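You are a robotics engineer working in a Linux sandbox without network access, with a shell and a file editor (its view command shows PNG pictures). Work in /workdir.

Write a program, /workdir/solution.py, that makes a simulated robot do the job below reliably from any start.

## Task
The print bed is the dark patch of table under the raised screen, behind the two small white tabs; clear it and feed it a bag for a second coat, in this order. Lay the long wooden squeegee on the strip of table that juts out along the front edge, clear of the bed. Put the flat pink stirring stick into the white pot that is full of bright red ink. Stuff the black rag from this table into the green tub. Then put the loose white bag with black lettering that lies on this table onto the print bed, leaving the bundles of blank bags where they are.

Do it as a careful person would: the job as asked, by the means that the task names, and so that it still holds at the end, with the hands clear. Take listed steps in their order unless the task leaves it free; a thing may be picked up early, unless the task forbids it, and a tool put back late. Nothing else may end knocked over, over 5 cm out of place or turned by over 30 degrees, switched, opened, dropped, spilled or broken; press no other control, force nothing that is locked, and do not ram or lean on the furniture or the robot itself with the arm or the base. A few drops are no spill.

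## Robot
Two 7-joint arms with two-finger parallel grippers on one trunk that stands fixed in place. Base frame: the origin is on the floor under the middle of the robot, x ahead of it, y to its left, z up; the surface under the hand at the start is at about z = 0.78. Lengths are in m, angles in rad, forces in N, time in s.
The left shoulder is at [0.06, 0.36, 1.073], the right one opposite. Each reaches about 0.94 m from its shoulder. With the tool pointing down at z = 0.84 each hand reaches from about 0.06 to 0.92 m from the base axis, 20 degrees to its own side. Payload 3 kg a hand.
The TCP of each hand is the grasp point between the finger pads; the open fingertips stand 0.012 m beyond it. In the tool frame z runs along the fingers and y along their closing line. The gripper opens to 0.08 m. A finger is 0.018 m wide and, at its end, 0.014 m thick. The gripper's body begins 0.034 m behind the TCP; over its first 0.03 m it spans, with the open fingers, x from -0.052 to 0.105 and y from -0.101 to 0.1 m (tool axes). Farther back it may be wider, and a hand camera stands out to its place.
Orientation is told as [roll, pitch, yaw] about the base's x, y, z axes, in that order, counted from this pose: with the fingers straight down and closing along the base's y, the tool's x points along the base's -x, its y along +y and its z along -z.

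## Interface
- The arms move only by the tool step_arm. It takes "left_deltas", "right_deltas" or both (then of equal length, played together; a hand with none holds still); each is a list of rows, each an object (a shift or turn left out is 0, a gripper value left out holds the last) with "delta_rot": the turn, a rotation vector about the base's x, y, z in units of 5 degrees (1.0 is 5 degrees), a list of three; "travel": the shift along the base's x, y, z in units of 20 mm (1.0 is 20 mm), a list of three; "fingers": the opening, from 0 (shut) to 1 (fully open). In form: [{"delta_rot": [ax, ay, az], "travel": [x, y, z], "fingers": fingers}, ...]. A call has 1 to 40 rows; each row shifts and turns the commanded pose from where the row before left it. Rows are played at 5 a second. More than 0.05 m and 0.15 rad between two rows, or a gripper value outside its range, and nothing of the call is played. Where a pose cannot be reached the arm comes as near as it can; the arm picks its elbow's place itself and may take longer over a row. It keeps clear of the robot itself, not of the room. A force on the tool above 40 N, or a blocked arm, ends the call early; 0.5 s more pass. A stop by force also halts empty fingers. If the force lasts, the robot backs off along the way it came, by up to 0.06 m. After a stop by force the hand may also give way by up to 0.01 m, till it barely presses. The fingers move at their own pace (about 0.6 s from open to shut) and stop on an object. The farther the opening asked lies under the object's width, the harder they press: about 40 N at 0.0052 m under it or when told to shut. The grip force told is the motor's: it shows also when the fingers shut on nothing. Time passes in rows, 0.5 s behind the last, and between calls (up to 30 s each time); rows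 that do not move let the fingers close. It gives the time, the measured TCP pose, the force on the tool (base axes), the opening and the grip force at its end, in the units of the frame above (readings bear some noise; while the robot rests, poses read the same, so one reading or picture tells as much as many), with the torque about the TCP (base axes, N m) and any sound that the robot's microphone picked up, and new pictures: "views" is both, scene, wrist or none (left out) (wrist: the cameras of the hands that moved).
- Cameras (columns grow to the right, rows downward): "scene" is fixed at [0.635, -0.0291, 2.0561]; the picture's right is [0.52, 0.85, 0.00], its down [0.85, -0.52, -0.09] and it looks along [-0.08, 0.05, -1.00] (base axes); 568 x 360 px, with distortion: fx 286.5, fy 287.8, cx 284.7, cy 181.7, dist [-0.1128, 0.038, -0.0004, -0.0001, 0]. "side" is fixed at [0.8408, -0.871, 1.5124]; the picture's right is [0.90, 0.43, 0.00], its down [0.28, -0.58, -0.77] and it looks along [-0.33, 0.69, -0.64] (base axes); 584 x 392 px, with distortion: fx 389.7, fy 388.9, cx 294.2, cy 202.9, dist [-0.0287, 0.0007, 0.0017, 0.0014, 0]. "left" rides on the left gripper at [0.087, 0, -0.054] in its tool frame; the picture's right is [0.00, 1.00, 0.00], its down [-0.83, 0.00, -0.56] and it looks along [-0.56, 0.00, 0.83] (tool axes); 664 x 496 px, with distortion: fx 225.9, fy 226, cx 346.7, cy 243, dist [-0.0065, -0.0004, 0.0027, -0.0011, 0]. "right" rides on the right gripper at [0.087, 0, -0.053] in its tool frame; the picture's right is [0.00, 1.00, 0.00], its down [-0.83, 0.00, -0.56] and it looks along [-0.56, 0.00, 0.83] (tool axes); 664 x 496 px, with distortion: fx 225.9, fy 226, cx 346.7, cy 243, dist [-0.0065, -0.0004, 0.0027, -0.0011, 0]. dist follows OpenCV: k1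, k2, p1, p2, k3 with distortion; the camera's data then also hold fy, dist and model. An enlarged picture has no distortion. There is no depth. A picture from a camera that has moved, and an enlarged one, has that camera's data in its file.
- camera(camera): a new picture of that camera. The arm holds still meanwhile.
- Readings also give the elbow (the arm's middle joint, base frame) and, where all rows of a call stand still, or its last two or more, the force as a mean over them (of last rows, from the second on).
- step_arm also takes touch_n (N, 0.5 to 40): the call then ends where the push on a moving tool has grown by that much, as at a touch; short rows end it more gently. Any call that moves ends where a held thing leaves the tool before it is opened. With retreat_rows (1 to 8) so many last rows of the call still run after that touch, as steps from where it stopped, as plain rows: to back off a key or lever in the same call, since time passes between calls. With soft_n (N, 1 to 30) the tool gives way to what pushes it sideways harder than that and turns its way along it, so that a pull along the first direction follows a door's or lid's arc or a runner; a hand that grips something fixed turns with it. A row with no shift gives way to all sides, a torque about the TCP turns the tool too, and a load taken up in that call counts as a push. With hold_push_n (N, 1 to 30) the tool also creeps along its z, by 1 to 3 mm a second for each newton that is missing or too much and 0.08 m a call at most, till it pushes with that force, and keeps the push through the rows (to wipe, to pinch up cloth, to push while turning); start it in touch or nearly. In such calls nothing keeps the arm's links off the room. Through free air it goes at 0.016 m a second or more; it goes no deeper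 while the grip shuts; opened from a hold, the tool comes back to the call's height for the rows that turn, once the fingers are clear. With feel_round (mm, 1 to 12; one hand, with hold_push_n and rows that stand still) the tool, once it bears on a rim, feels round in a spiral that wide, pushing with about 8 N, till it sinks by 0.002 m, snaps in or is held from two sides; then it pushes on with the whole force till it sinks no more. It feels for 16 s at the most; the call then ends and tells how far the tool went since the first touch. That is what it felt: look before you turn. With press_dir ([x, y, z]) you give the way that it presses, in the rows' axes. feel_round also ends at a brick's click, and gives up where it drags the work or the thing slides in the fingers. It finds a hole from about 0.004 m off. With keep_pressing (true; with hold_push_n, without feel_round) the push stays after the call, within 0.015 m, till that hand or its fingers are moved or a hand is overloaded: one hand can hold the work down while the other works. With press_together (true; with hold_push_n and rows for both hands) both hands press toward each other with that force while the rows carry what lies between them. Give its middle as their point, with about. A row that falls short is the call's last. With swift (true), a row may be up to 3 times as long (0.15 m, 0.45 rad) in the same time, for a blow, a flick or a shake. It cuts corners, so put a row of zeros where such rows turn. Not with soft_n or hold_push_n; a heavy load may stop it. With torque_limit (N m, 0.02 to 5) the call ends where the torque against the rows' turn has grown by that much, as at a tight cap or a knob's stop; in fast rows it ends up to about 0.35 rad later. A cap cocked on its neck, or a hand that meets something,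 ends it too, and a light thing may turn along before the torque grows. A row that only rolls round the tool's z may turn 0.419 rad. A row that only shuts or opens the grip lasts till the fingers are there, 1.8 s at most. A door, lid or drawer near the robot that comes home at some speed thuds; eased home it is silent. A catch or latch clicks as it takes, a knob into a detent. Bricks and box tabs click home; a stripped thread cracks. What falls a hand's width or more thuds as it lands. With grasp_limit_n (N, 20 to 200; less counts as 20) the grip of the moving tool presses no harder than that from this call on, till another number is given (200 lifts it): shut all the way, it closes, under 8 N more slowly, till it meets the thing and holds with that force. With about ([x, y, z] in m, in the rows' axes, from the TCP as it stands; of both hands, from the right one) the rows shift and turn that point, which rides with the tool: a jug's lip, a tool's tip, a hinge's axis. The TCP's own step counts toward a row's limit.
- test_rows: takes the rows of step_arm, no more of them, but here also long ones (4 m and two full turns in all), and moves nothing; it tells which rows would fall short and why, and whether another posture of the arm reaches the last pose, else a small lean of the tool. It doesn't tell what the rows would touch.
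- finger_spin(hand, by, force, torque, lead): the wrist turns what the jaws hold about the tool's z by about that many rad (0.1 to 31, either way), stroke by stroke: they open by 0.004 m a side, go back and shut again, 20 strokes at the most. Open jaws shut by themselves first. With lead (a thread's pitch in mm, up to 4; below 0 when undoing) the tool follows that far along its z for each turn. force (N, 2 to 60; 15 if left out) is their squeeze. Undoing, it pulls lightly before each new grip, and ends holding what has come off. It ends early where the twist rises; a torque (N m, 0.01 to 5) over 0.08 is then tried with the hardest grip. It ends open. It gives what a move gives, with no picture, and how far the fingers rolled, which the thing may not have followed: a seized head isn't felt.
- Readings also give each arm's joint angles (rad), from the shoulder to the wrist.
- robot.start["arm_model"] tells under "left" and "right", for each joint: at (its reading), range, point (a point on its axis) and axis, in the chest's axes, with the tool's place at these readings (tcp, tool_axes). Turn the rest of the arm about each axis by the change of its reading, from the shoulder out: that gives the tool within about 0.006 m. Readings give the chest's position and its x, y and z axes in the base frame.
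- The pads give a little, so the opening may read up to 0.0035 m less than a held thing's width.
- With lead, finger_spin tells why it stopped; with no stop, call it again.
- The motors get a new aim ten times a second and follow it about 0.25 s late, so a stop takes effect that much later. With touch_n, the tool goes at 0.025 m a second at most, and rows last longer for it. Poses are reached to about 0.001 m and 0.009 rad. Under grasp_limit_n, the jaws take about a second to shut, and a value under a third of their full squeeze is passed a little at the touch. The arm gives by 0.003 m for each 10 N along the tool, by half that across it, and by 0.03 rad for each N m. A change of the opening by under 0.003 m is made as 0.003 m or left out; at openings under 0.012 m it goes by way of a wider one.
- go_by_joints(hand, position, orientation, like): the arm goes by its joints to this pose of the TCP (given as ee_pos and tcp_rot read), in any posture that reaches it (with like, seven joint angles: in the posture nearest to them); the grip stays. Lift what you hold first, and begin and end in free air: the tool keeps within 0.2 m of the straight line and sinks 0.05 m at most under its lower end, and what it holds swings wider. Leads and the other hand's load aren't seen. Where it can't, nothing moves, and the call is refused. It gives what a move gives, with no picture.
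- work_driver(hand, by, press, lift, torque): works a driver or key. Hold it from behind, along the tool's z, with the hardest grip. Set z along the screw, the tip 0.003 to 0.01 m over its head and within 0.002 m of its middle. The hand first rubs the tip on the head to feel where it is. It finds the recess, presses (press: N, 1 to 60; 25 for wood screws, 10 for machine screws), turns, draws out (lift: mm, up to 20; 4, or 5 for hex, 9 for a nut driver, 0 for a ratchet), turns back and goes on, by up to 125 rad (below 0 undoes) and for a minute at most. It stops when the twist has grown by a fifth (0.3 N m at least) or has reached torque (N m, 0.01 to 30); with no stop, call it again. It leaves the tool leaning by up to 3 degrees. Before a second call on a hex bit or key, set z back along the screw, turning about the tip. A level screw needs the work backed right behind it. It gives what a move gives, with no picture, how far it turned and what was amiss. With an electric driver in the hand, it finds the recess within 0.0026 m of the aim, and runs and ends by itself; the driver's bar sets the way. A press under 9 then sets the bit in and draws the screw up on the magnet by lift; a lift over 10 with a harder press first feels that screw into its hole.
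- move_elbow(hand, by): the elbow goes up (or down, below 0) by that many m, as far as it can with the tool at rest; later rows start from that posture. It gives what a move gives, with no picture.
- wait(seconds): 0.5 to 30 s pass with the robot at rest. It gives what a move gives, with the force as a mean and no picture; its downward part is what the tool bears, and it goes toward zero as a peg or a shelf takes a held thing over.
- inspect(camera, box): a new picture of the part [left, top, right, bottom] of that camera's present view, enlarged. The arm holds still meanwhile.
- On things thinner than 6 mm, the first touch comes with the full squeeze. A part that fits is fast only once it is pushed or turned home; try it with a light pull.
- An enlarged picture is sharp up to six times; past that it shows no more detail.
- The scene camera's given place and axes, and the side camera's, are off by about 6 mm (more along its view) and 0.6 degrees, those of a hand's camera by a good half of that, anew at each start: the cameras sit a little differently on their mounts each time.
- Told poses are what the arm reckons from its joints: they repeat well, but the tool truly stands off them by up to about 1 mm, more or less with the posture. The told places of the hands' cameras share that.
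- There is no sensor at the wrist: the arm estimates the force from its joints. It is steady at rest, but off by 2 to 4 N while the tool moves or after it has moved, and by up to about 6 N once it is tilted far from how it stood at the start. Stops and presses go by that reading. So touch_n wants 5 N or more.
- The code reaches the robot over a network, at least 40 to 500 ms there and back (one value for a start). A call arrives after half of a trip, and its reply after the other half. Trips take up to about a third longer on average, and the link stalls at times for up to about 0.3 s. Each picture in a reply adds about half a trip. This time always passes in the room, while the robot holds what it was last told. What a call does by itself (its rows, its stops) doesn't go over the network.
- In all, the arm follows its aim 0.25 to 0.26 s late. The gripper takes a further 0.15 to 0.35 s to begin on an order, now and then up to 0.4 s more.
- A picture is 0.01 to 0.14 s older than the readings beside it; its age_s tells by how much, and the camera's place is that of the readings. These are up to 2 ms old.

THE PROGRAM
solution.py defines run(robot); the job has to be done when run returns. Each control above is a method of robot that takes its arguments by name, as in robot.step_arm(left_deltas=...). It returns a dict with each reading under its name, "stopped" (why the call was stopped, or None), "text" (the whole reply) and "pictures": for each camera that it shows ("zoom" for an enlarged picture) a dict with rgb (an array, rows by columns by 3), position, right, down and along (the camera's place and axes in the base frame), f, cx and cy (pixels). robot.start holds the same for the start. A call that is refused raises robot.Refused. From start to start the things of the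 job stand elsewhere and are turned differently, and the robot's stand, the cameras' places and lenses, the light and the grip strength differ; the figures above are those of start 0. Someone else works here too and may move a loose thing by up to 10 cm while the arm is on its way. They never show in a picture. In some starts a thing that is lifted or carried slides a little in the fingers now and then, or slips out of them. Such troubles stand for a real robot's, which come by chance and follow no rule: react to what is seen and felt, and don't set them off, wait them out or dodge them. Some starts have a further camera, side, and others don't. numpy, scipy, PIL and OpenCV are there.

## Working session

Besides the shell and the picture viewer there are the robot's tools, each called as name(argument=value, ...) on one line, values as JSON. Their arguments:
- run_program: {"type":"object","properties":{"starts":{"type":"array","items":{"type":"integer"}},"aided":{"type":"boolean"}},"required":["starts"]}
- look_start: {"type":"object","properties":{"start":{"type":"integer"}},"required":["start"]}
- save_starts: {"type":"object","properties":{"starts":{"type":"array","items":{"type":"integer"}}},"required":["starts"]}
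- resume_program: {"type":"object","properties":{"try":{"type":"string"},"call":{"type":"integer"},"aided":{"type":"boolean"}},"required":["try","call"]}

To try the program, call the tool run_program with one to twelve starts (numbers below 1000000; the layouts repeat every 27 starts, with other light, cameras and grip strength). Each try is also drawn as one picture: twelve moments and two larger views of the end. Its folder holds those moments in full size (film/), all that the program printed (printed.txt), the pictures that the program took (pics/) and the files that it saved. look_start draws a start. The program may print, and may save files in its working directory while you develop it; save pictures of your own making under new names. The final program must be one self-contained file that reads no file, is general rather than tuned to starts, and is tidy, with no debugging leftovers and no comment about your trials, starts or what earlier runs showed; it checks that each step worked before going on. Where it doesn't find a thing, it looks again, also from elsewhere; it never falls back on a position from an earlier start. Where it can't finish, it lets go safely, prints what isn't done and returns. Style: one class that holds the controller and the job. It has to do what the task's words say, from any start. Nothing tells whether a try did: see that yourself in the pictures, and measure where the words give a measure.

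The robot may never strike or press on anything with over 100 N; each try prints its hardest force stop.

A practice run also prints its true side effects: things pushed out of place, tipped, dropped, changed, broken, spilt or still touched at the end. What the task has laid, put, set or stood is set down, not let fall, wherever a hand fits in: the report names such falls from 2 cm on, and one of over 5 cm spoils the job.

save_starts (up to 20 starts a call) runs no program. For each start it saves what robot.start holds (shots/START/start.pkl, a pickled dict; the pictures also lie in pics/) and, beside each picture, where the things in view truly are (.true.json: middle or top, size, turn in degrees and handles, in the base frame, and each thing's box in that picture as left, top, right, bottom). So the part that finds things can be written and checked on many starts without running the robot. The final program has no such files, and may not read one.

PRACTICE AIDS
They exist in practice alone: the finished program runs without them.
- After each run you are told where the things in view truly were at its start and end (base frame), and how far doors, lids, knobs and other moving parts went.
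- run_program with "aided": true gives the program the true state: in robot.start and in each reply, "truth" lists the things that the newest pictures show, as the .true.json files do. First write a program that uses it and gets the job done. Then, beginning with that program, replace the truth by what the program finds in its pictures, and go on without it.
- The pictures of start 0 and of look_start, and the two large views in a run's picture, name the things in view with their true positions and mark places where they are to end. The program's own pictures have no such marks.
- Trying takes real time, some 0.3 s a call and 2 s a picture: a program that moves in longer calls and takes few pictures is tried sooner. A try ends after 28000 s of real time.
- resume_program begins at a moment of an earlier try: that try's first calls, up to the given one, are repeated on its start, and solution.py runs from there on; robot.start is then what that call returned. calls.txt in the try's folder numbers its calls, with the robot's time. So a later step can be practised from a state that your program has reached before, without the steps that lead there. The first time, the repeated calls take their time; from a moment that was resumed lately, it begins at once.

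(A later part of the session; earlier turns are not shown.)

```bash
cd /workdir
mkdir -p dev/src; cat > dev/src/a_head.py <<'EOF'
"""Clears the print bed of a screen-printing table and feeds it a bag for a second coat.

Things are found by fitting their shapes to the pictures: roughly from afar, then with the hand's
own camera just before the hand acts. Every step is checked in a new picture and repeated if need
be. Poses are 4 x 4 matrices in the base frame; lengths are in m and angles in rad.
"""
from itertools import product

import cv2
import numpy as np
from scipy.spatial.transform import Rotation

PI, DEG = np.pi, np.pi / 180
TABLE_Z = 0.78

# The table in its own frame: origin in the middle of the print bed, x toward the screen.
# Areas are (x from, x to, y from, y to); fixtures add the height to keep above.
BED = (-0.205, 0.205, -0.285, 0.285)
STRIP = (-0.537, -0.297, -1.147, 0.243)
BUNDLE = (-0.19, 0.23, 0.37, 0.95, 0.04)
FIXTURES = (BUNDLE,
            (0.275, 0.50, -0.32, 0.30, 0.75),       # raised screen
            (-0.07, 0.37, -1.15, -0.35, 0.25),      # bottles and tool tin
            (-0.26, -0.07, -0.75, -0.41, 0.12),     # cans and pots
            (-1.50, 0.50, 1.10, 1.60, 0.50))        # drying rack

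# The things: length, width and height, or the radii at rim and foot and the height.
SQUEEGEE = (0.295, 0.024, 0.082)
STICK = (0.17, 0.029, 0.007)
RAG = (0.15, 0.12, 0.02)
BAG = (0.556, 0.392, 0.0)
POT = (0.043, 0.037, 0.095)
TUB = (0.069, 0.052, 0.11)

# The robot.
SIDE = {"left": 1, "right": -1}
SHOULDER = {hand: np.array([0.06, 0.36 * side, 1.073]) for hand, side in SIDE.items()}
UPPER_ARM, FOREARM, WRIST_BACK, WRIST_ASIDE = 0.327, 0.393, 0.207, 0.088
SPAN = (0.26, 0.713)                                # usable distance from shoulder to wrist
YAW_RANGE = 168 * DEG                               # to either side of the hand's middle yaw
DOWN = np.diag([-1.0, 1.0, -1.0, 1.0])
FINGERTIP = 0.012
HAND_POINTS = np.array(
    [(x * half, y, z) for x, y, (half, z) in product(
        (-1, 0, 1), np.linspace(-0.1, 0.1, 7), ((0.022, -0.034), (0.03, -0.07), (0.03, -0.125)))]
    + list(product((0.068, 0.105), (-0.022, 0.022), (-0.034, -0.075)))
    + list(product((-0.052,), (-0.025, 0.025), (-0.05, -0.12))))
FINGER_POINTS = np.array(list(product((-0.009, 0.009), (-0.054, -0.04, 0.04, 0.054), (FINGERTIP,))))
ARM_RADII = np.array([0.05, 0.06, 0.085, 0.07, 0.07])


class Setback(Exception):
    """A step did not go as planned and has to be begun anew."""


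def shift(x=0.0, y=0.0, z=0.0):
    pose = np.eye(4)
    pose[:3, 3] = x, y, z
    return pose


def turn(axis, angle):
    pose = np.eye(4)
    i, j = {"x": (1, 2), "y": (2, 0), "z": (0, 1)}[axis]
    pose[i, i] = pose[j, j] = np.cos(angle)
    pose[j, i], pose[i, j] = np.sin(angle), -np.sin(angle)
    return pose


def frame(x, y, yaw=0.0, z=0.0):
    return shift(x, y, z) @ turn("z", yaw)


def tool(x, y, z, yaw, lean=0.0):
    """A TCP pose whose camera looks along yaw; a positive lean lifts the camera."""
    return frame(x, y, yaw, z) @ turn("y", lean) @ DOWN


def raised(pose, by):
    return shift(z=by) @ pose


def relative(base, pose):
    return np.linalg.inv(base) @ pose


def yaw_of(pose):
    return np.arctan2(pose[..., 1, 0], pose[..., 0, 0])


def wrap(angle):
    return (angle + PI) % (2 * PI) - PI


def gap(a, b):
    """The distance and the angle between two poses."""
    step = relative(a, b)
    return np.linalg.norm(step[:3, 3]), np.arccos(np.clip((np.trace(step) - 2) / 2, -1, 1))


def carried(poses, points):
    """Points given in the frame of one or many poses, in the base frame."""
    return points @ np.swapaxes(poses[..., :3, :3], -1, -2) + poses[..., None, :3, 3]


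def grid(*axes):
    return np.array(list(product(*(np.atleast_1d(axis) for axis in axes))), float)


def spread(half, count):
    return np.linspace(-half, half, count)


def within(area, points, margin=0.0):
    x, y = points[..., 0], points[..., 1]
    return ((x > area[0] + margin) & (x < area[1] - margin)
            & (y > area[2] + margin) & (y < area[3] - margin))


def clearance(points, blocks):
    """Distance from points to the nearest upright block (x, y, yaw, half sides, rounding, top)."""
    x, y, yaw, half_x, half_y, rounding, top = blocks.T
    dx, dy = points[..., 0, None] - x, points[..., 1, None] - y
    along = np.abs(dx * np.cos(yaw) + dy * np.sin(yaw)) - half_x
    across = np.abs(dy * np.cos(yaw) - dx * np.sin(yaw)) - half_y
    aside = (np.hypot(np.maximum(along, 0), np.maximum(across, 0))
             + np.minimum(np.maximum(along, across), 0) - rounding)
    above = points[..., 2, None] - top
    return (np.hypot(np.maximum(aside, 0), np.maximum(above, 0))
            + np.minimum(np.maximum(aside, above), 0)).min(-1)


def arm_shape(hand, poses):
    """The middles of the balls that cover wrist and forearm, and the shoulder-to-wrist distance."""
    tcp, axis = poses[..., :3, 3], poses[..., :3, 2]
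    back = tcp - WRIST_BACK * axis
    inward = SHOULDER[hand] - back + (0, 0, 0.1)
    inward -= (inward * axis).sum(-1, keepdims=True) * axis
    wrist = back + WRIST_ASIDE * inward / np.linalg.norm(inward, axis=-1, keepdims=True)
    line = wrist - SHOULDER[hand]
    span = np.linalg.norm(line, axis=-1, keepdims=True)
    line = line / span
    upward = (0, 0, 1) - line[..., 2:] * line
    upward /= np.linalg.norm(upward, axis=-1, keepdims=True)
    ahead = np.clip((span ** 2 + UPPER_ARM ** 2 - FOREARM ** 2) / (2 * span), -UPPER_ARM, UPPER_ARM)
    elbow = SHOULDER[hand] + ahead * line + np.sqrt(UPPER_ARM ** 2 - ahead ** 2) * upward
    balls = (tcp - 0.15 * axis, back, wrist, 0.75 * wrist + 0.25 * elbow, (wrist + elbow) / 2)
    return np.stack(balls, -2), span[..., 0]


def to_polar(hand, poses):
    """Radius, bearing and height about the shoulder, yaw from the wrist's middle, and tilt."""
    offset, axis = poses[..., :3, 3] - SHOULDER[hand], poses[..., :3, 2]
    bearing = np.arctan2(offset[..., 1], offset[..., 0])
    tilt = np.cross((0, 0, -1), axis)
    sine = np.linalg.norm(tilt, axis=-1, keepdims=True)
    tilt *= np.arctan2(sine, -axis[..., 2:]) / np.maximum(sine, 1e-9)
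    upright = Rotation.from_rotvec(-tilt).as_matrix() @ poses[..., :3, :3] @ DOWN[:3, :3]
    yaw = wrap(yaw_of(upright) - bearing + SIDE[hand] * PI / 4)
    return np.stack([np.hypot(offset[..., 0], offset[..., 1]), bearing, offset[..., 2], yaw,
                     tilt[..., 0], tilt[..., 1]], -1)


def from_polar(hand, polar):
    radius, bearing, height, yaw, tilt_x, tilt_y = polar.T
    zero = np.zeros_like(yaw)
    tilt = Rotation.from_rotvec(np.stack([tilt_x, tilt_y, zero], -1))
    swing = Rotation.from_rotvec(np.stack([zero, zero, yaw + bearing - SIDE[hand] * PI / 4], -1))
    poses = np.tile(np.eye(4), (len(polar), 1, 1))
    poses[:, :3, :3] = (tilt * swing).as_matrix() @ DOWN[:3, :3]
    poses[:, :3, 3] = SHOULDER[hand] + np.stack(
        [radius * np.cos(bearing), radius * np.sin(bearing), height], -1)
    return poses


def sweep(hand, stops, step, swing):
    """The poses of a move through the stops that arcs round the shoulder and spares the wrist."""
    polar = to_polar(hand, np.array(stops))
    path = [polar[:1]]
    for a, b in zip(polar, polar[1:]):
        d = b - a
        length = np.linalg.norm([d[0], d[1] * max(a[0], b[0]), d[2]])
        angle = np.linalg.norm([d[3] + d[1], d[4], d[5]])
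        count = int(np.ceil(max(length / step, angle / swing, 1)))
        path.append(np.linspace(a, b, count + 1)[1:])
    return from_polar(hand, np.vstack(path))


def strain(hand, poses):
    """How near poses come to the limits of the arm: 0 at ease, infinite beyond them."""
    span, yaw = arm_shape(hand, poses)[1], np.abs(to_polar(hand, poses)[..., 3])
    cost = (np.maximum(span - SPAN[1] + 0.025, 0) / 0.025) ** 2
    cost = cost + (np.maximum(SPAN[0] + 0.06 - span, 0) / 0.06) ** 2
    cost = cost + (np.maximum(yaw - YAW_RANGE + 0.6, 0) / 0.6) ** 2
    return np.where((span < SPAN[0]) | (span > SPAN[1]) | (yaw > YAW_RANGE), np.inf, cost)


def drawn_in(hand, pose):
    """The pose, moved toward or away from the shoulder till the arm reaches it with ease."""
    outward = (pose[:3, 3] - SHOULDER[hand]) * (1, 1, 0)
    outward /= np.linalg.norm(outward)
    for _ in range(4):
        span = arm_shape(hand, pose)[1]
        pose = shift(*outward * (np.clip(span, SPAN[0] + 0.02, SPAN[1] - 0.008) - span)) @ pose
    return pose


EOF
cat > dev/src/c_motion.py <<'EOF'
class PrintBedJob:
    """The controller of the two arms and the job that it does."""

    def __init__(self, robot):
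        self.robot = robot
        self.reading = dict(robot.start)
        self.table = None
        self.at = {}            # the frame of each thing that rests on the table
        self.upright = True     # whether the squeegee stands on its blade
        self.holding = {}       # for each hand that holds a thing, that thing's points

    # ------------------------------------------------------------------ moving

    def call(self, control, **arguments):
        try:
            reply = getattr(self.robot, control)(**arguments)
        except self.robot.Refused as refusal:
            raise Setback(f"{control} was refused: {refusal}")
        self.reading.update(reply)
        return reply

    def pose(self, hand):
        pose = shift(*self.reading[hand + "_ee_pos"])
        pose[:3, :3] = Rotation.from_euler("xyz", self.reading[hand + "_tcp_rot"]).as_matrix()
        return pose @ DOWN

    def width(self, hand):
        return self.reading[hand + "_width"]

    @staticmethod
    def rows(poses):
        travel = np.diff(poses[:, :3, 3], axis=0) / 0.02
        turns = poses[1:, :3, :3] @ np.swapaxes(poses[:-1, :3, :3], 1, 2)
        turns = Rotation.from_matrix(turns).as_rotvec() / (5 * DEG)
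        return [{"travel": t.tolist(), "delta_rot": r.tolist()} for t, r in zip(travel, turns)]

    def play(self, hand, stops, step, swing, opening=None, **options):
        """Moves through the stops; tells whether the move ran to its end."""
        rows = self.rows(sweep(hand, [self.pose(hand), *stops], step, swing))
        if opening is not None:
            rows[0]["fingers"] = opening / 0.08
        for part in np.array_split(rows, -(-len(rows) // 40)):
            if self.call("step_arm", **{hand + "_deltas": list(part)}, **options)["stopped"]:
                return False
        return True

    def move(self, hand, *stops, step=0.045, opening=None, **options):
        if hand in self.holding:
            step = min(step, 0.03)
        ended = self.play(hand, stops, step, min(0.14, 5 * step), opening, **options)
        distance, angle = gap(self.pose(hand), stops[-1])
        if not ended or distance > 0.012 or angle > 0.08:
            raise Setback(f"the {hand} hand did not get where it was to go")

    def feel(self, hand, goal, force=6.0):
        """Goes slowly toward goal till the hand meets something; tells how far short it ends."""
        for _ in range(4):
            before = self.pose(hand)
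            if self.play(hand, [goal], 0.003, 0.03, touch_n=force):
                break
            if gap(before, self.pose(hand))[0] < 0.002:
                break
        return gap(self.pose(hand), goal)[0]

    def fingers(self, hand, *openings):
        rows = [{"fingers": float(opening) / 0.08} for opening in openings]
        self.call("step_arm", **{hand + "_deltas": rows})
        return self.width(hand)

    def blocks(self, skip=()):
        """What the hands must keep clear of, but for the things named in skip."""
        blocks = [(*shoulder[:2], 0, 0, 0, 0.1, 1.15) for shoulder in SHOULDER.values()]
        for x0, x1, y0, y1, height in FIXTURES if self.table is not None else ():
            middle = self.table @ ((x0 + x1) / 2, (y0 + y1) / 2, height, 1)
            blocks.append((*middle[:2], yaw_of(self.table), (x1 - x0) / 2, (y1 - y0) / 2, 0,
                           middle[2]))
        length, thickness, height = SQUEEGEE
        if not self.upright:
            thickness, height = height, thickness
        sizes = {"squeegee": (length / 2, thickness / 2, 0, height),
                 "stick": (STICK[0] / 2, STICK[1] / 2, 0, STICK[2]),
                 "rag": (RAG[0] / 2, RAG[1] / 2, 0, RAG[2]),
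                 "pot": (0, 0, POT[0], POT[2]),
                 "stick in pot": (0.03, 0, 0.02, 0.15),
                 "tub": (0, 0, TUB[0], TUB[2])}
        for name, (half_x, half_y, rounding, height) in sizes.items():
            if name in self.at and name not in skip:
                pose = self.at[name]
                blocks.append((*pose[:2, 3], yaw_of(pose), half_x, half_y, rounding,
                               TABLE_Z + height))
        return np.array(blocks)

    def room(self, hand, poses, load=None, skip=()):
        """The least distance of arm, hand and load from all else, for each of the poses.

        Fingers and load may touch the table and the things named in skip.
        """
        blocks = self.blocks()
        body = carried(poses, HAND_POINTS)
        balls = arm_shape(hand, poses)[0]
        ends = FINGER_POINTS if load is None else np.vstack([FINGER_POINTS, load])
        return np.min([clearance(body, blocks).min(-1),
                       body[..., 2].min(-1) - TABLE_Z,
                       (clearance(balls, blocks[len(SHOULDER):]) - ARM_RADII).min(-1),
                       (balls[..., 2] - TABLE_Z - ARM_RADII).min(-1),
                       clearance(carried(poses, ends), self.blocks(skip)).min(-1)], 0)

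    def route(self, hand, start, goal, load=None, detours=0):
        """The lowest free way from start to goal, as (cost, stops), or None."""
        needed = min(0.025, self.room(hand, np.array([start, goal]), load).min() - 0.002)
        a, b = to_polar(hand, np.array([start, goal]))
        offsets = np.random.default_rng(0).normal(size=(detours, 6)) * (0.1, 0.25, 0, 0.6, 0, 0)
        middles = from_polar(hand, (a + b) / 2 + np.vstack([np.zeros(6), offsets]))
        ways = [[]] + [[drawn_in(hand, middle)] for middle in middles]
        for height in (0.95, 1.0, 1.05, 1.1, 1.2):
            ways.append([drawn_in(hand, raised(pose, max(height - pose[2, 3], 0)))
                         for pose in (start, middles[0], goal)])
        best = None
        for way in ways:
            poses = sweep(hand, [start, *way, goal], 0.03, 0.15)
            rise = poses[:, 2, 3].max() - max(start[2, 3], goal[2, 3])
            cost = 0.015 * len(poses) + 4 * rise
            if best and cost >= best[0]:
                continue
            span = arm_shape(hand, poses)[1]
            if (span.min() > min(SPAN[0], span[0]) - 0.01
                    and span.max() < max(SPAN[1], span[0]) + 0.002
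                    and np.abs(to_polar(hand, poses[1:])[:, 3]).max() < YAW_RANGE + 0.1
                    and self.room(hand, poses, load).min() >= needed):
                best = cost, [*way, goal]
        return best

    def rehearse(self, hand, stops):
        """Asks the robot whether the arm can follow the stops from where it is."""
        poses = sweep(hand, [self.pose(hand), *stops], 0.08, 0.3)
        if len(poses) > 41:
            poses = sweep(hand, [self.pose(hand), *stops], 0.2, 0.7)
        try:
            reply = self.call("test_rows", **{hand + "_deltas": self.rows(poses)[:40]})
        except Setback:
            return True
        return "fall short" not in reply["text"]

    def travel(self, hand, goal, opening=None, detours=0):
        way = self.route(hand, self.pose(hand), goal, self.holding.get(hand), detours)
        if way is None:
            raise Setback(f"there is no free way for the {hand} hand")
        self.move(hand, *way[1], opening=opening)

    @staticmethod
    def rest_pose(hand):
        return tool(0.27, 0.6 * SIDE[hand], 1.24, -0.45 * SIDE[hand])

    def park(self, *hands):
        """Takes the hands (both if none is named) aside, to where they overlook the table."""
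        for hand in hands or SIDE:
            if gap(self.pose(hand), self.rest_pose(hand))[0] < 0.02:
                continue
            if self.table is None:
                self.move(hand, raised(self.pose(hand), 0.05), self.rest_pose(hand))
            else:
                self.travel(hand, self.rest_pose(hand), opening=0.08)

    def make_way_for(self, hand):
        self.park(*(other for other in SIDE if other != hand))

    def take(self, hand, name, points, least, most):
        """Shuts the fingers on a thing and notes its points in the tool's frame."""
        width = self.fingers(hand, 0)
        if not least < width < most:
            self.fingers(hand, 0.08)
            raise Setback(f"the fingers did not get hold of the {name}")
        in_hand = relative(self.pose(hand), self.at.pop(name))
        self.holding[hand] = carried(in_hand, points)
        return in_hand

    def check_hold(self, hand, name, least):
        if self.width(hand) < least:
            del self.holding[hand]
            raise Setback(f"the {name} slipped out of the fingers")

    def let_go(self):
        """Sets down what a hand still holds, on the nearest free spot, and lifts both hands."""
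        for hand, load in list(self.holding.items()):
            pose = self.pose(hand)
            spots = carried(self.table, grid(spread(0.2, 9), spread(0.24, 9), 0))
            lowest = carried(pose, np.vstack([load, FINGER_POINTS, HAND_POINTS]))[:, 2].min()
            poses = np.array([shift(*(spot - (*pose[:2, 3], lowest - 0.03))) @ pose
                              for spot in [(*pose[:2, 3], TABLE_Z), *spots]])
            cost = np.linalg.norm(poses[:, :2, 3] - pose[:2, 3], axis=1) + 0.1 * strain(hand, poses)
            cost += 10 * np.maximum(0.02 - self.room(hand, poses, load), 0)
            cost[0] += 0 if within(BED, relative(self.table, pose)[:3, 3]) else 1
            try:
                self.travel(hand, poses[np.argmin(cost)])
            finally:
                self.feel(hand, raised(self.pose(hand), -0.08))
                self.move(hand, raised(self.pose(hand), 0.002))
                self.fingers(hand, *np.linspace(self.width(hand), 0.08, 5)[1:])
                del self.holding[hand]
        for hand in SIDE:
            pose = self.pose(hand)
            if pose[2, 3] < 1.0:
                back = pose @ shift(z=-0.05)
                self.play(hand, [back, drawn_in(hand, raised(back, 0.08))], 0.02, 0.1)
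        self.park()

EOF
cat > dev/src/e_job.py <<'EOF'
    # ------------------------------------------------------------------ taking things

    def choose(self, options, points, lift, detours=0):
        """The best of the (cost, hand, thing, grasp, release) options that the arm can carry out."""
        ranked = []
        resting = dict(self.at)
        for cost, hand, name, grasp, release in sorted(options, key=lambda option: option[0])[:24]:
            load = carried(relative(grasp, self.at.pop(name)), points)
            carry = self.route(hand, raised(grasp, lift), release, load, detours)
            self.at = dict(resting)
            if carry:
                ranked.append((cost + carry[0], hand, grasp, release, carry[1]))
        for _, hand, grasp, release, carry in sorted(ranked, key=lambda option: option[0])[:12]:
            self.make_way_for(hand)
            way = self.route(hand, self.pose(hand), self.lookout(hand, grasp))
            if way and self.rehearse(hand, [*way[1], grasp, raised(grasp, lift), *carry]):
                return hand, grasp, release
        return None

    @staticmethod
    def lookout(hand, grasp):
        return drawn_in(hand, raised(grasp, 0.16))

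    def approach(self, name, plan, opening, hover):
        """Brings a hand to just above a thing, planning anew whenever it is seen elsewhere."""
        for _ in range(5):
            chosen = plan()
            if chosen is None:
                raise Setback(f"no arm can take the {name} from where it lies")
            hand, grasp, release = chosen
            planned, upright = self.at[name], self.upright
            hold = relative(planned, grasp)
            self.travel(hand, self.lookout(hand, grasp), opening=opening)
            self.look_at(hand, name)
            distance, angle = gap(planned, self.at[name])
            if distance > 0.025 or angle > 0.15 or upright != self.upright:
                continue
            seen = self.at[name]
            if np.isinf(strain(hand, seen @ hold)):
                continue
            self.move(hand, raised(seen @ hold, hover), touch_n=None)
            self.look_at(hand, name)
            distance, angle = gap(seen, self.at[name])
            if distance < 0.012 and angle < 0.08 and upright == self.upright:
                return hand, self.at[name] @ hold, release
            self.move(hand, self.lookout(hand, grasp))
        raise Setback(f"the {name} is not seen in the same place twice")

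    def grasp_options(self, name, holds):
        """The (cost, hand, grasp) that are in reach and free, of (cost, hold) in a thing's frame."""
        costs = np.array([cost for cost, _ in holds])
        grasps = self.at[name] @ np.array([hold for _, hold in holds])
        options = []
        for hand in SIDE:
            room = self.room(hand, grasps, skip=[name])
            total = costs + 0.5 * strain(hand, grasps) + 20 * np.maximum(0.012 - room, 0)
            options += [(total[i], hand, grasps[i])
                        for i in np.flatnonzero(np.isfinite(total) & (room > 0.003))]
        return sorted(options, key=lambda option: option[0])

    # ------------------------------------------------------------------ the squeegee

    def squeegee_points(self, upright):
        length, thickness, height = SQUEEGEE
        along = spread(length / 2, 11)
        if upright:
            return np.vstack([grid(along, 0, 0), grid(along, spread(thickness / 2, 2), height)])
        return grid(along, spread(height / 2, 3), (0, thickness))

    def squeegee_is_laid(self):
        outline = carried(relative(self.table, self.at["squeegee"]), self.squeegee_points(False))
        return not self.upright and within(STRIP, outline, -0.003).all()

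    def squeegee_holds(self):
        """Across the handle; when it lies, one finger rests on the blade, against the wood."""
        holds = []
        for yaw, lean, along in product((0, PI), (0, 12, 24), (0, -0.025, 0.025)):
            if self.upright:
                hold = tool(along, 0, SQUEEGEE[2] - 0.016, yaw, lean * DEG)
            else:
                hold = shift(along, 0.008, 0.021) @ turn("x", -3 * DEG) @ tool(0, 0, 0, yaw, lean * DEG)
            holds.append((0.012 * lean + 14 * abs(along), hold))
        return holds

    def strip_places(self):
        """(cost, pose) for the squeegee on free parts of the strip; one that stands is tipped."""
        places = []
        blocks, middle = self.blocks(["squeegee"]), (STRIP[0] + STRIP[1]) / 2
        ends = STRIP[2] + SQUEEGEE[0] / 2 + 0.03, STRIP[3] - SQUEEGEE[0] / 2 - 0.03
        for across, along, yaw in product(spread(0.045, 3), np.arange(*ends, 0.04), spread(PI / 2, 2)):
            place = self.table @ frame(middle + across, along, yaw)
            room = clearance(carried(place, self.squeegee_points(False)), blocks).min()
            if room < 0.02:
                continue
            cost = 3 * abs(across) + 8 * max(0.06 - room, 0)
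            if self.upright:
                tipped = place @ shift(y=-0.028) @ turn("x", -35 * DEG)
                places += [(cost, tipped), (cost, tipped @ turn("z", PI))]
            else:
                places.append((cost, place))
        return places

    def relay_places(self, hand):
        """(cost, pose) for the squeegee on the bed, within easy reach of the other hand."""
        other = next(other for other in SIDE if other != hand)
        blocks, places = self.blocks(["squeegee"]), []
        for x, y, yaw in grid((-0.2, -0.14, -0.08), spread(0.2, 9), np.arange(0, 2 * PI, PI / 6)):
            place = self.table @ frame(x, y, yaw)
            distance = np.linalg.norm((place[:3, 3] - SHOULDER[other])[:2])
            room = clearance(carried(place, self.squeegee_points(False)), blocks).min()
            if distance < 0.75 and room > 0.02:
                places.append((4 * max(distance - 0.65, 0) + 8 * max(0.06 - room, 0), place))
        return places

    def plan_squeegee(self):
        """Straight to the strip if one arm can do that, else nearer to the other arm."""
        grasps = self.grasp_options("squeegee", self.squeegee_holds())
        points, strip = self.squeegee_points(self.upright), self.strip_places()
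        for relay in (False, True):
            options = []
            for hand in SIDE:
                places = self.relay_places(hand) if relay else strip
                for cost, _, grasp in [g for g in grasps if g[1] == hand][:6] if places else ():
                    releases = np.array([place for _, place in places])
                    releases = raised(releases @ relative(self.at["squeegee"], grasp), 0.03)
                    resting = self.at.pop("squeegee")
                    room = self.room(hand, raised(releases, -0.03))
                    self.at["squeegee"] = resting
                    moved = to_polar(hand, releases) - to_polar(hand, grasp)
                    total = (cost + np.array([cost for cost, _ in places])
                             + 0.5 * np.maximum(strain(hand, releases),
                                                strain(hand, raised(releases, -0.03)))
                             + 0.5 * np.linalg.norm(releases[:, :3, 3] - grasp[:3, 3], axis=1)
                             + 0.08 * np.abs(moved[:, 3] + moved[:, 1]))
                    total[room < 0.01] = np.inf
                    options += [(total[i], hand, "squeegee", grasp, releases[i])
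                                for i in np.argsort(total)[:16:2] if np.isfinite(total[i])]
            chosen = self.choose(options, points, 0.035, detours=30)
            if chosen:
                return chosen
        return None

    def lay_squeegee(self):
        if "squeegee" not in self.at:
            self.seek("squeegee")
        if self.squeegee_is_laid():
            return True
        hand, grasp, release = self.approach("squeegee", self.plan_squeegee, 0.08, 0.055)
        upright = self.upright
        self.move(hand, raised(grasp, 0.035 if upright else 0.025))
        if upright:
            if self.feel(hand, grasp) > 0.006:
                raise Setback("the fingers met something beside the squeegee")
        elif not 0.004 < self.feel(hand, raised(grasp, -0.008)) < 0.012:
            raise Setback("the finger did not come down on the squeegee's blade")
        widths = (0.016, 0.03) if upright else (0.05, 0.07)
        in_hand = self.take(hand, "squeegee", self.squeegee_points(upright), *widths)
        self.move(hand, raised(self.pose(hand), 0.035), step=0.012)
        self.check_hold(hand, "squeegee", widths[0])
        self.travel(hand, release, detours=30)
        self.check_hold(hand, "squeegee", widths[0])
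        self.feel(hand, raised(release, -0.045))
        self.check_hold(hand, "squeegee", widths[0])
        self.move(hand, raised(self.pose(hand), 0.001))
        left = self.pose(hand) @ in_hand
        self.fingers(hand, *np.linspace(self.width(hand), 0.08, 8)[1:], 0.08, 0.08)
        del self.holding[hand]
        tipped = left[2, 2] < 0.9
        if tipped:
            side = left[:2, 2] / np.linalg.norm(left[:2, 2])
            self.at["squeegee"] = frame(*(left[:2, 3] + 0.025 * side), np.arctan2(-side[0], side[1]),
                                        TABLE_Z)
        else:
            self.at["squeegee"] = frame(*left[:2, 3], yaw_of(left), TABLE_Z)
        self.upright = upright and not tipped
        back = self.pose(hand) @ shift(z=-0.05)
        self.move(hand, back, drawn_in(hand, raised(back, 0.12)), step=0.02)
        self.look_at(hand, "squeegee")
        return self.squeegee_is_laid()

    # ------------------------------------------------------------------ the stick

    @staticmethod
    def stick_points():
        return grid(spread(STICK[0] / 2, 6), spread(STICK[1] / 2, 2), STICK[2] / 2)

    def dipped(self, bearing, end):
        """The stick's pose aslant in the pot with that end on the bottom."""
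        tip = frame(*self.at["pot"][:2, 3], bearing, TABLE_Z) @ shift(0.016, 0, 0.005)
        return (tip @ turn("y", 68 * DEG) @ shift(-STICK[0] / 2, 0, -STICK[2] / 2)
                @ turn("z", 0 if end > 0 else PI))

    @staticmethod
    def above_pot(dipped_tool, bearing):
        """From the tool's pose with the stick dipped, that with its tip over the pot's middle."""
        return shift(-0.016 * np.cos(bearing), -0.016 * np.sin(bearing), POT[2] + 0.02) @ dipped_tool

    def dip_options(self, hand, in_hand):
        """(cost, bearing, the tool's pose above the pot) for the ways to dip a stick so held."""
        end = 1 if relative(in_hand, np.eye(4))[0, 3] < 0 else -1
        bearings = np.arange(0, 2 * PI, PI / 12)
        low = np.array([self.dipped(bearing, end) @ np.linalg.inv(in_hand) for bearing in bearings])
        high = np.array([self.above_pot(pose, bearing) for pose, bearing in zip(low, bearings)])
        room = self.room(hand, low, skip=["stick"])
        cost = 0.5 * np.max([strain(hand, poses) for poses in (low, high, low @ shift(z=-0.06))], 0)
        cost += 10 * np.maximum(0.03 - room, 0)
        cost += 0.1 * (1 - np.cos(bearings - yaw_of(self.table)))
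        outward = self.at["pot"][:2, 3] - SHOULDER[hand][:2]
        cost += 0.2 * (1 - np.cos(bearings - np.arctan2(outward[1], outward[0])))
        return [(cost[i], bearings[i], high[i]) for i in np.argsort(cost)
                if np.isfinite(cost[i]) and room[i] > 0.008]

    def plan_stick(self):
        """The fingers take one end and slant toward the other, so the stick can be stood on end."""
        holds = []
        for end, (yaw, lean) in product((0, PI), [(PI, lean) for lean in (0, 10, 20, 25, 30, 35)]
                                        + [(0, lean) for lean in (0, -8, -16)]):
            height = FINGERTIP * np.cos(lean * DEG) + 0.009 * abs(np.sin(lean * DEG)) + 0.001
            holds.append((0.02 * abs(30 - abs(lean)),
                          turn("z", end) @ tool(0.017 - STICK[0] / 2, 0, height, yaw, lean * DEG)))
        options = []
        for cost, hand, grasp in self.grasp_options("stick", holds):
            options += [(cost + more, hand, "stick", grasp, above) for more, _, above
                        in self.dip_options(hand, relative(grasp, self.at["stick"]))[:6:2]]
        return self.choose(options, self.stick_points(), 0.06)

    def pot_stick(self):
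        if "stick" not in self.at:
            if self.stick_stands_in_pot():
                return True
            self.seek("stick")
        hand, grasp, _ = self.approach("stick", self.plan_stick, 0.055, 0.05)
        self.move(hand, raised(grasp, 0.015))
        if self.feel(hand, raised(grasp, -0.008)) > 0.013:
            raise Setback("the fingers met something beside the stick")
        self.move(hand, raised(self.pose(hand), 0.0007))
        in_hand = self.take(hand, "stick", self.stick_points(), 0.012, 0.034)
        self.move(hand, raised(self.pose(hand), 0.06), step=0.02)
        for _ in range(4):
            self.check_hold(hand, "stick", 0.008)
            for _, bearing, above in self.dip_options(hand, in_hand)[:8]:
                way = self.route(hand, self.pose(hand), above, self.holding[hand])
                if way and self.rehearse(hand, [*way[1], raised(above, -POT[2] - 0.02)]):
                    break
            else:
                raise Setback("the stick cannot be brought to the pot")
            self.move(hand, *way[1])
            self.check_hold(hand, "stick", 0.008)
            pot = self.at["pot"]
            in_hand = self.look_past_stick(hand, in_hand)
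            self.holding[hand] = carried(in_hand, self.stick_points())
            if gap(pot, self.at["pot"])[0] < 0.02:
                break
            self.move(hand, drawn_in(hand, raised(self.pose(hand), 0.03)))
        else:
            raise Setback("the pot is not seen in the same place twice")
        end = 1 if relative(in_hand, np.eye(4))[0, 3] < 0 else -1
        low = self.dipped(bearing, end) @ np.linalg.inv(in_hand)
        self.move(hand, self.above_pot(low, bearing))
        short = self.feel(hand, raised(low, -0.008), force=5.0)
        self.check_hold(hand, "stick", 0.008)
        if short > 0.04:
            self.move(hand, self.above_pot(low, bearing))
            raise Setback("the stick did not go into the pot")
        self.fingers(hand, *np.linspace(self.width(hand), 0.06, 4)[1:], 0.06)
        del self.holding[hand]
        self.move(hand, self.pose(hand) @ shift(z=-0.06), step=0.02)
        return self.stick_stands_in_pot(hand)

    # ------------------------------------------------------------------ the rag

    @staticmethod
    def rag_points():
        return grid(spread(0.06, 3), spread(0.06, 3), -0.055)

    def stuff_options(self, hand):
        """(cost, pose) with the fingers in the tub's mouth, as deep as the hand lets them."""
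        x, y = self.at["tub"][:2, 3]
        choices = grid(np.arange(0, 2 * PI, PI / 12), np.arange(0, 41, 8) * DEG)
        poses = np.array([tool(x, y, TABLE_Z + TUB[2], yaw, lean) for yaw, lean in choices])
        body = carried(poses, HAND_POINTS)
        over_rim = np.hypot(body[..., 0] - x, body[..., 1] - y) < TUB[0] + 0.035
        depth = np.where(over_rim, body[..., 2], np.inf).min(1) - TABLE_Z - TUB[2] - 0.007
        poses[:, 2, 3] -= depth
        room = self.room(hand, poses, skip=["tub"])
        cost = 0.5 * np.maximum(strain(hand, poses), strain(hand, raised(poses, 0.12))) - 25 * depth
        cost += 0.05 * np.abs(to_polar(hand, poses)[:, 3])
        return [(cost[i], poses[i]) for i in np.argsort(cost)
                if np.isfinite(cost[i]) and room[i] > 0.004]

    def plan_rag(self):
        """The rag is pinched up in its middle, best so that its long side is gathered."""
        holds = [(0.3 * abs(np.cos(yaw)) + 0.01 * abs(lean) + 10 * np.hypot(x, y),
                  tool(x, y, FINGERTIP + 0.004, yaw, lean * DEG))
                 for yaw, lean, (x, y) in product(np.arange(0, 2 * PI, PI / 4), (0, 15, 28),
                                                  grid(spread(0.025, 3), spread(0.02, 3)))]
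        stuffing = {hand: self.stuff_options(hand) for hand in SIDE}
        options = [(cost + more, hand, "rag", grasp, raised(pose, 0.12))
                   for cost, hand, grasp in self.grasp_options("rag", holds)
                   for more, pose in stuffing[hand][:3]]
        return self.choose(options, self.rag_points(), 0.12)

    def over_tub(self, hand):
        """Brings the hand above the tub as it now stands; gives the pose inside it."""
        for _ in range(4):
            for _, inside in self.stuff_options(hand)[:8]:
                way = self.route(hand, self.pose(hand), raised(inside, 0.12), self.holding.get(hand))
                if way and self.rehearse(hand, [*way[1], inside]):
                    break
            else:
                raise Setback("the hand cannot be brought to the tub")
            self.move(hand, *way[1])
            tub = self.at["tub"]
            self.look_at(hand, "tub")
            if gap(tub, self.at["tub"])[0] < 0.02:
                inside = shift(*(self.at["tub"] - tub)[:3, 3]) @ inside
                self.move(hand, raised(inside, 0.09))
                return inside
        raise Setback("the tub is not seen in the same place twice")

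    def stuff_rag(self):
        if "rag" not in self.at:
            self.seek("rag")
        hand, grasp, _ = self.approach("rag", self.plan_rag, 0.08, 0.07)
        self.move(hand, raised(grasp, 0.025))
        self.feel(hand, raised(grasp, -0.01))
        self.fingers(hand, 0)
        self.take(hand, "rag", self.rag_points(), 0.0008, 0.03)
        self.move(hand, drawn_in(hand, raised(self.pose(hand), 0.12)), step=0.02)
        self.check_hold(hand, "rag", 0.0008)
        inside = self.over_tub(hand)
        self.check_hold(hand, "rag", 0.0008)
        self.feel(hand, inside, force=8.0)
        self.fingers(hand, 0.03, 0.05, 0.05)
        del self.holding[hand]
        self.move(hand, raised(self.pose(hand), 0.05), step=0.015)
        return self.rag_lies_in_tub(hand)

    # ------------------------------------------------------------------ the bag

    def bag_course(self):
        """Poses that take the bag to the bed, handle first, like a towed cart."""
        x, y, yaw = *relative(self.table, self.at["bag"])[:2, 3], yaw_of(relative(self.table, self.at["bag"]))
        goal = PI / 2 if np.sin(yaw) > 0 else -PI / 2
        pivot = 0.13
        start = np.array([x + pivot * np.cos(yaw), y + pivot * np.sin(yaw), yaw])
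        end = np.array([0, pivot * np.sin(goal), yaw + wrap(goal - yaw)])
        stops = [start, end]
        if np.hypot(x, y) > 0.25:
            line = yaw + wrap(np.arctan2(start[1] - end[1], start[0] - end[0]) - yaw)
            aim = np.clip(line, end[2] - 0.1, end[2] + 0.1)
            stops.insert(1, np.array([*start[:2], aim]))
        course = [start]
        for a, b in zip(stops, stops[1:]):
            count = int(np.linalg.norm((b - a) * (1, 1, 0.4)) / 0.015) + 1
            course += list(np.linspace(a, b, count + 1)[1:])
        return np.array([self.table @ frame(*stop) @ shift(-pivot) for stop in course])

    def plan_stroke(self):
        """The hand and the fingertips' way that take the bag farthest along its course."""
        course = self.bag_course()
        front = -BAG[0] / 2
        far = len(course) > 8
        spots = [(0.0, front + 0.018, 0.0)] if self.bag_rests_on_bundle() else []
        spots += [(0.6 * abs(y) + 0.15 * (x - front) if far else 0.3 * np.hypot(x, y), x, y)
                  for x, y in product(front + np.array([0.04, 0.11, 0.32, 0.4]), spread(0.12, 5))]
        strokes = []
        for (cost, x, y), yaw in product(spots, np.arange(0, 2 * PI, PI / 2)):
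            poses = course @ tool(x, y, FINGERTIP + 0.001, yaw)
            tips = carried(relative(self.table, poses[0]), FINGER_POINTS)
            if within(BUNDLE, tips, -0.004 if cost == 0 else -0.06).any():
                continue
            for hand in SIDE:
                tension = strain(hand, poses)
                free = np.isfinite(tension) & (self.room(hand, poses) > 0.003)
                count = len(free) if free.all() else np.argmin(free)
                if count > 1:
                    gain = 0.015 * count + 0.05 * free.all()
                    strokes.append((cost + 0.03 * abs(np.sin(yaw)) + 0.02 * tension[:count].max() - gain,
                                    hand, poses[:count]))
        for _, hand, poses in sorted(strokes, key=lambda stroke: stroke[0])[:10]:
            self.make_way_for(hand)
            way = self.route(hand, self.pose(hand), self.lookout(hand, poses[0]))
            if way and self.rehearse(hand, [*way[1], poses[0], *poses[1::4], poses[-1]]):
                return hand, poses[0], poses
        return None

    def bag_rests_on_bundle(self):
        front = relative(self.table, self.at["bag"]) @ shift(0.1 - BAG[0] / 2)
        return within(BUNDLE, front[:3, 3], -0.03)

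    def bag_offset(self):
        place = relative(self.table, self.at["bag"])
        return np.linalg.norm(place[:2, 3]), abs(wrap(2 * yaw_of(place) - PI)) / 2

    def feed_bag(self):
        """Draws the bag onto the bed under two fingertips, off the print, so that it stays flat."""
        if "bag" not in self.at:
            self.seek("bag")
        for _ in range(8):
            distance, angle = self.bag_offset()
            if distance < 0.01 and angle < 2 * DEG:
                return True
            hand, press, stroke = self.approach("bag", self.plan_stroke, 0.08, 0.16)
            self.move(hand, raised(press, 0.04))
            if self.feel(hand, raised(press, -0.008)) > 0.02:
                raise Setback("the fingertips did not come down on the bag")
            start = self.pose(hand)
            errors = np.linspace(1, 0, len(stroke))[:, None] * (start - stroke[0])[:3, 3]
            stops = [shift(*error[:2], start[2, 3] - pose[2, 3]) @ pose
                     for pose, error in zip(stroke, errors)]
            self.play(hand, stops[1:], 0.02, 0.08, hold_push_n=4)
            self.at["bag"] = self.pose(hand) @ relative(start, self.at["bag"])
            self.at["bag"] = frame(*self.at["bag"][:2, 3], yaw_of(self.at["bag"]), TABLE_Z)
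            self.move(hand, raised(self.pose(hand), 0.04), step=0.02)
            self.move(hand, self.lookout(hand, self.pose(hand)))
            self.look_at(hand, "bag")
        distance, angle = self.bag_offset()
        return distance < 0.025 and angle < 5 * DEG

    # ------------------------------------------------------------------ the job

    def persist(self, what, step):
        """Tries a step till it is seen to be done."""
        for _ in range(6):
            try:
                if step():
                    return True
            except Setback as setback:
                print(f"{what}: {setback}")
                try:
                    self.let_go()
                except Setback as second:
                    print(f"{what}: {second}")
                self.forget()
        return False

    def forget(self):
        pass

    def work(self):
        steps = [("finding the things", self.take_stock),
                 ("laying the squeegee on the front strip", self.lay_squeegee),
                 ("putting the stick into the red ink", self.pot_stick),
                 ("stuffing the rag into the green tub", self.stuff_rag),
                 ("putting the bag onto the print bed", self.feed_bag)]
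        while steps and self.persist(*steps[0]):
            print("Done:", steps.pop(0)[0])
        try:
            self.let_go()
        except Setback as setback:
            print(f"taking the hands clear: {setback}")
        for what, _ in steps:
            print("Not done:", what)


def run(robot):
    PrintBedJob(robot).work()
EOF
cat > dev/shim.py <<'EOF'

import json, time
NAMES={'squeegee':'long squeegee','stick':'pink ink stirrer','rag':'black rag','pot':'red ink pot','tub':'green tub','bag':'freshly printed carrier bag'}
class Shim(PrintBedJob):
    def __init__(s,robot):
        super().__init__(robot); s.log=[]; s.T={}; s.upd(); s.tt=time.time()
    def upd(s):
        for x in s.reading.get('truth',[]): s.T[x['name']]=x
    def call(s,control,**a):
        a={k:v for k,v in a.items() if v is not None}
        r=super().call(control,**a); s.upd()
        if r['stopped'] and 'as much as was asked' not in r['stopped']: print('   STOP',r['t'],r['stopped'][:110])
        if control=='test_rows' and 'fall short' in r['text']: print('   TEST',r['text'][:150])
        return r
    def snap(s,cam,what,box=None):
        r=s.call('camera',camera=cam) if box is None else s.call('inspect',camera=cam,box=box)
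        s.log.append(dict(cam=cam,what=what,truth=r['truth'],all=dict(s.T),reading={k:v for k,v in s.reading.items() if k.startswith(('left_','right_'))},prior={k:v.tolist() for k,v in s.at.items()},table=None if s.table is None else s.table.tolist()))
        json.dump(s.log,open('log.json','w'))
        return list(r['pictures'].values())[0]
    def true(s,name):
        x=s.T[NAMES[name]]
        if name=='bag':
            C=np.array(x['own_corners']); m=(C[1]+C[2])/2; u=(C[0]+C[3])/2-m; yaw=np.arctan2(u[1],u[0])
            s.at[name]=frame(m[0],m[1],yaw,TABLE_Z)@shift(BAG[0]/2)
        elif name=='rag': s.at[name]=frame(*x['centre'][:2],yaw_of(s.table),TABLE_Z)
        else:
            yaw=x['yaw']*DEG if name in('squeegee','stick') else 0
            if name=='squeegee':
                s.upright=x['tilt']<45
                if name in s.at and abs(wrap(yaw-yaw_of(s.at[name])))>PI/2: yaw+=PI
            s.at[name]=frame(*x['centre'][:2],yaw,TABLE_Z)
    def overview(s,what):
        s.park()
        p=s.snap('scene',what)
        P=carried(s.table,grid((-0.55,0.3),(-0.6,0.45),0))-p['position']
        uv=np.stack([p['cx']+p['f']*(P@p['right'])/(P@p['along']),p['cy']+p['f']*(P@p['down'])/(P@p['along'])],1)
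        s.snap('scene',what,[int(max(uv[:,0].min(),0)),int(max(uv[:,1].min(),0)),int(min(uv[:,0].max(),568)),int(min(uv[:,1].max(),360))])
        s.snap('left',what); s.snap('right',what)
    def take_stock(s):
        s.park()
        b=s.T['print bed']; s.table=frame(*b['top'][:2],(b['yaw']+90)*DEG,TABLE_Z)
        s.overview('stock')
        for n in NAMES: s.true(n)
        return True
    def seek(s,name):
        s.overview('seek '+name); s.true(name)
    def look_at(s,hand,name):
        old=s.at.get(name)
        s.snap(hand,name); s.true(name)
        d=gap(old,s.at[name]) if old is not None else (0,0)
        print('  look',s.reading['t'],hand,name,'moved %.3f %.0f'%(d[0],d[1]/DEG),np.round(s.reading[hand+'_joint angles'],1).tolist())
    def look_past_stick(s,hand,in_hand):
        s.look_at(hand,'pot')
        print('   stick in hand: believed',np.round((s.pose(hand)@in_hand@shift(z=.0035))[:3,3],3),'true',s.T[NAMES['stick']]['centre'],s.T[NAMES['stick']]['tilt'])
        return in_hand
    def stick_stands_in_pot(s,hand=None):
        if hand is None: s.overview('stick in pot')
        else: s.snap(hand,'stick in pot')
        x=s.T[NAMES['stick']]; s.true('pot'); ok=x['tilt']>30 and np.linalg.norm(np.array(x['centre'][:2])-s.at['pot'][:2,3])<0.05
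        if ok:
            d=np.array(x['centre'][:2])-s.at['pot'][:2,3]
            s.at['stick in pot']=frame(*s.at['pot'][:2,3],np.arctan2(d[1],d[0]),TABLE_Z)@shift(0.04)
        return ok
    def rag_lies_in_tub(s,hand):
        s.move(hand,drawn_in(hand,raised(s.pose(hand),0.12)),opening=0.08)
        s.snap(hand,'rag in tub'); x=s.T[NAMES['rag']]; print('   rag',x['centre'],x['top_z'])
        return x['top_z']<0.89 and np.linalg.norm(np.array(x['centre'][:2])-s.at['tub'][:2,3])<0.05
    def approach(s,name,plan,opening,hover):
        def p():
            t=time.time(); c=plan()
            if c: print('  plan',name,c[0],np.round(to_polar(c[0],c[1]),2),'->',np.round(to_polar(c[0],c[2] if c[2].ndim==2 else c[2][-1]),2),'%.1fs'%(time.time()-t))
            return c
        return super().approach(name,p,opening,hover)
    def take(s,hand,name,*a):
        if name in('stick','rag'): pass
        r=super().take(hand,name,*a); print('  took',name,s.width(hand),np.round(s.pose(hand)[2,3],4)); return r
    def over_tub(s,hand):
        s.snap(hand,'rag held'); return super().over_tub(hand)
def run(robot):
    j=Shim(robot); j.work(); j.overview('end'); print('real %.0fs'%(time.time()-j.tt))
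EOF
cat dev/src/a_head.py dev/src/c_motion.py dev/src/e_job.py dev/shim.py > solution.py; python3 -c "import ast;ast.parse(open('solution.py').read())"
```

```text
(no output)
```

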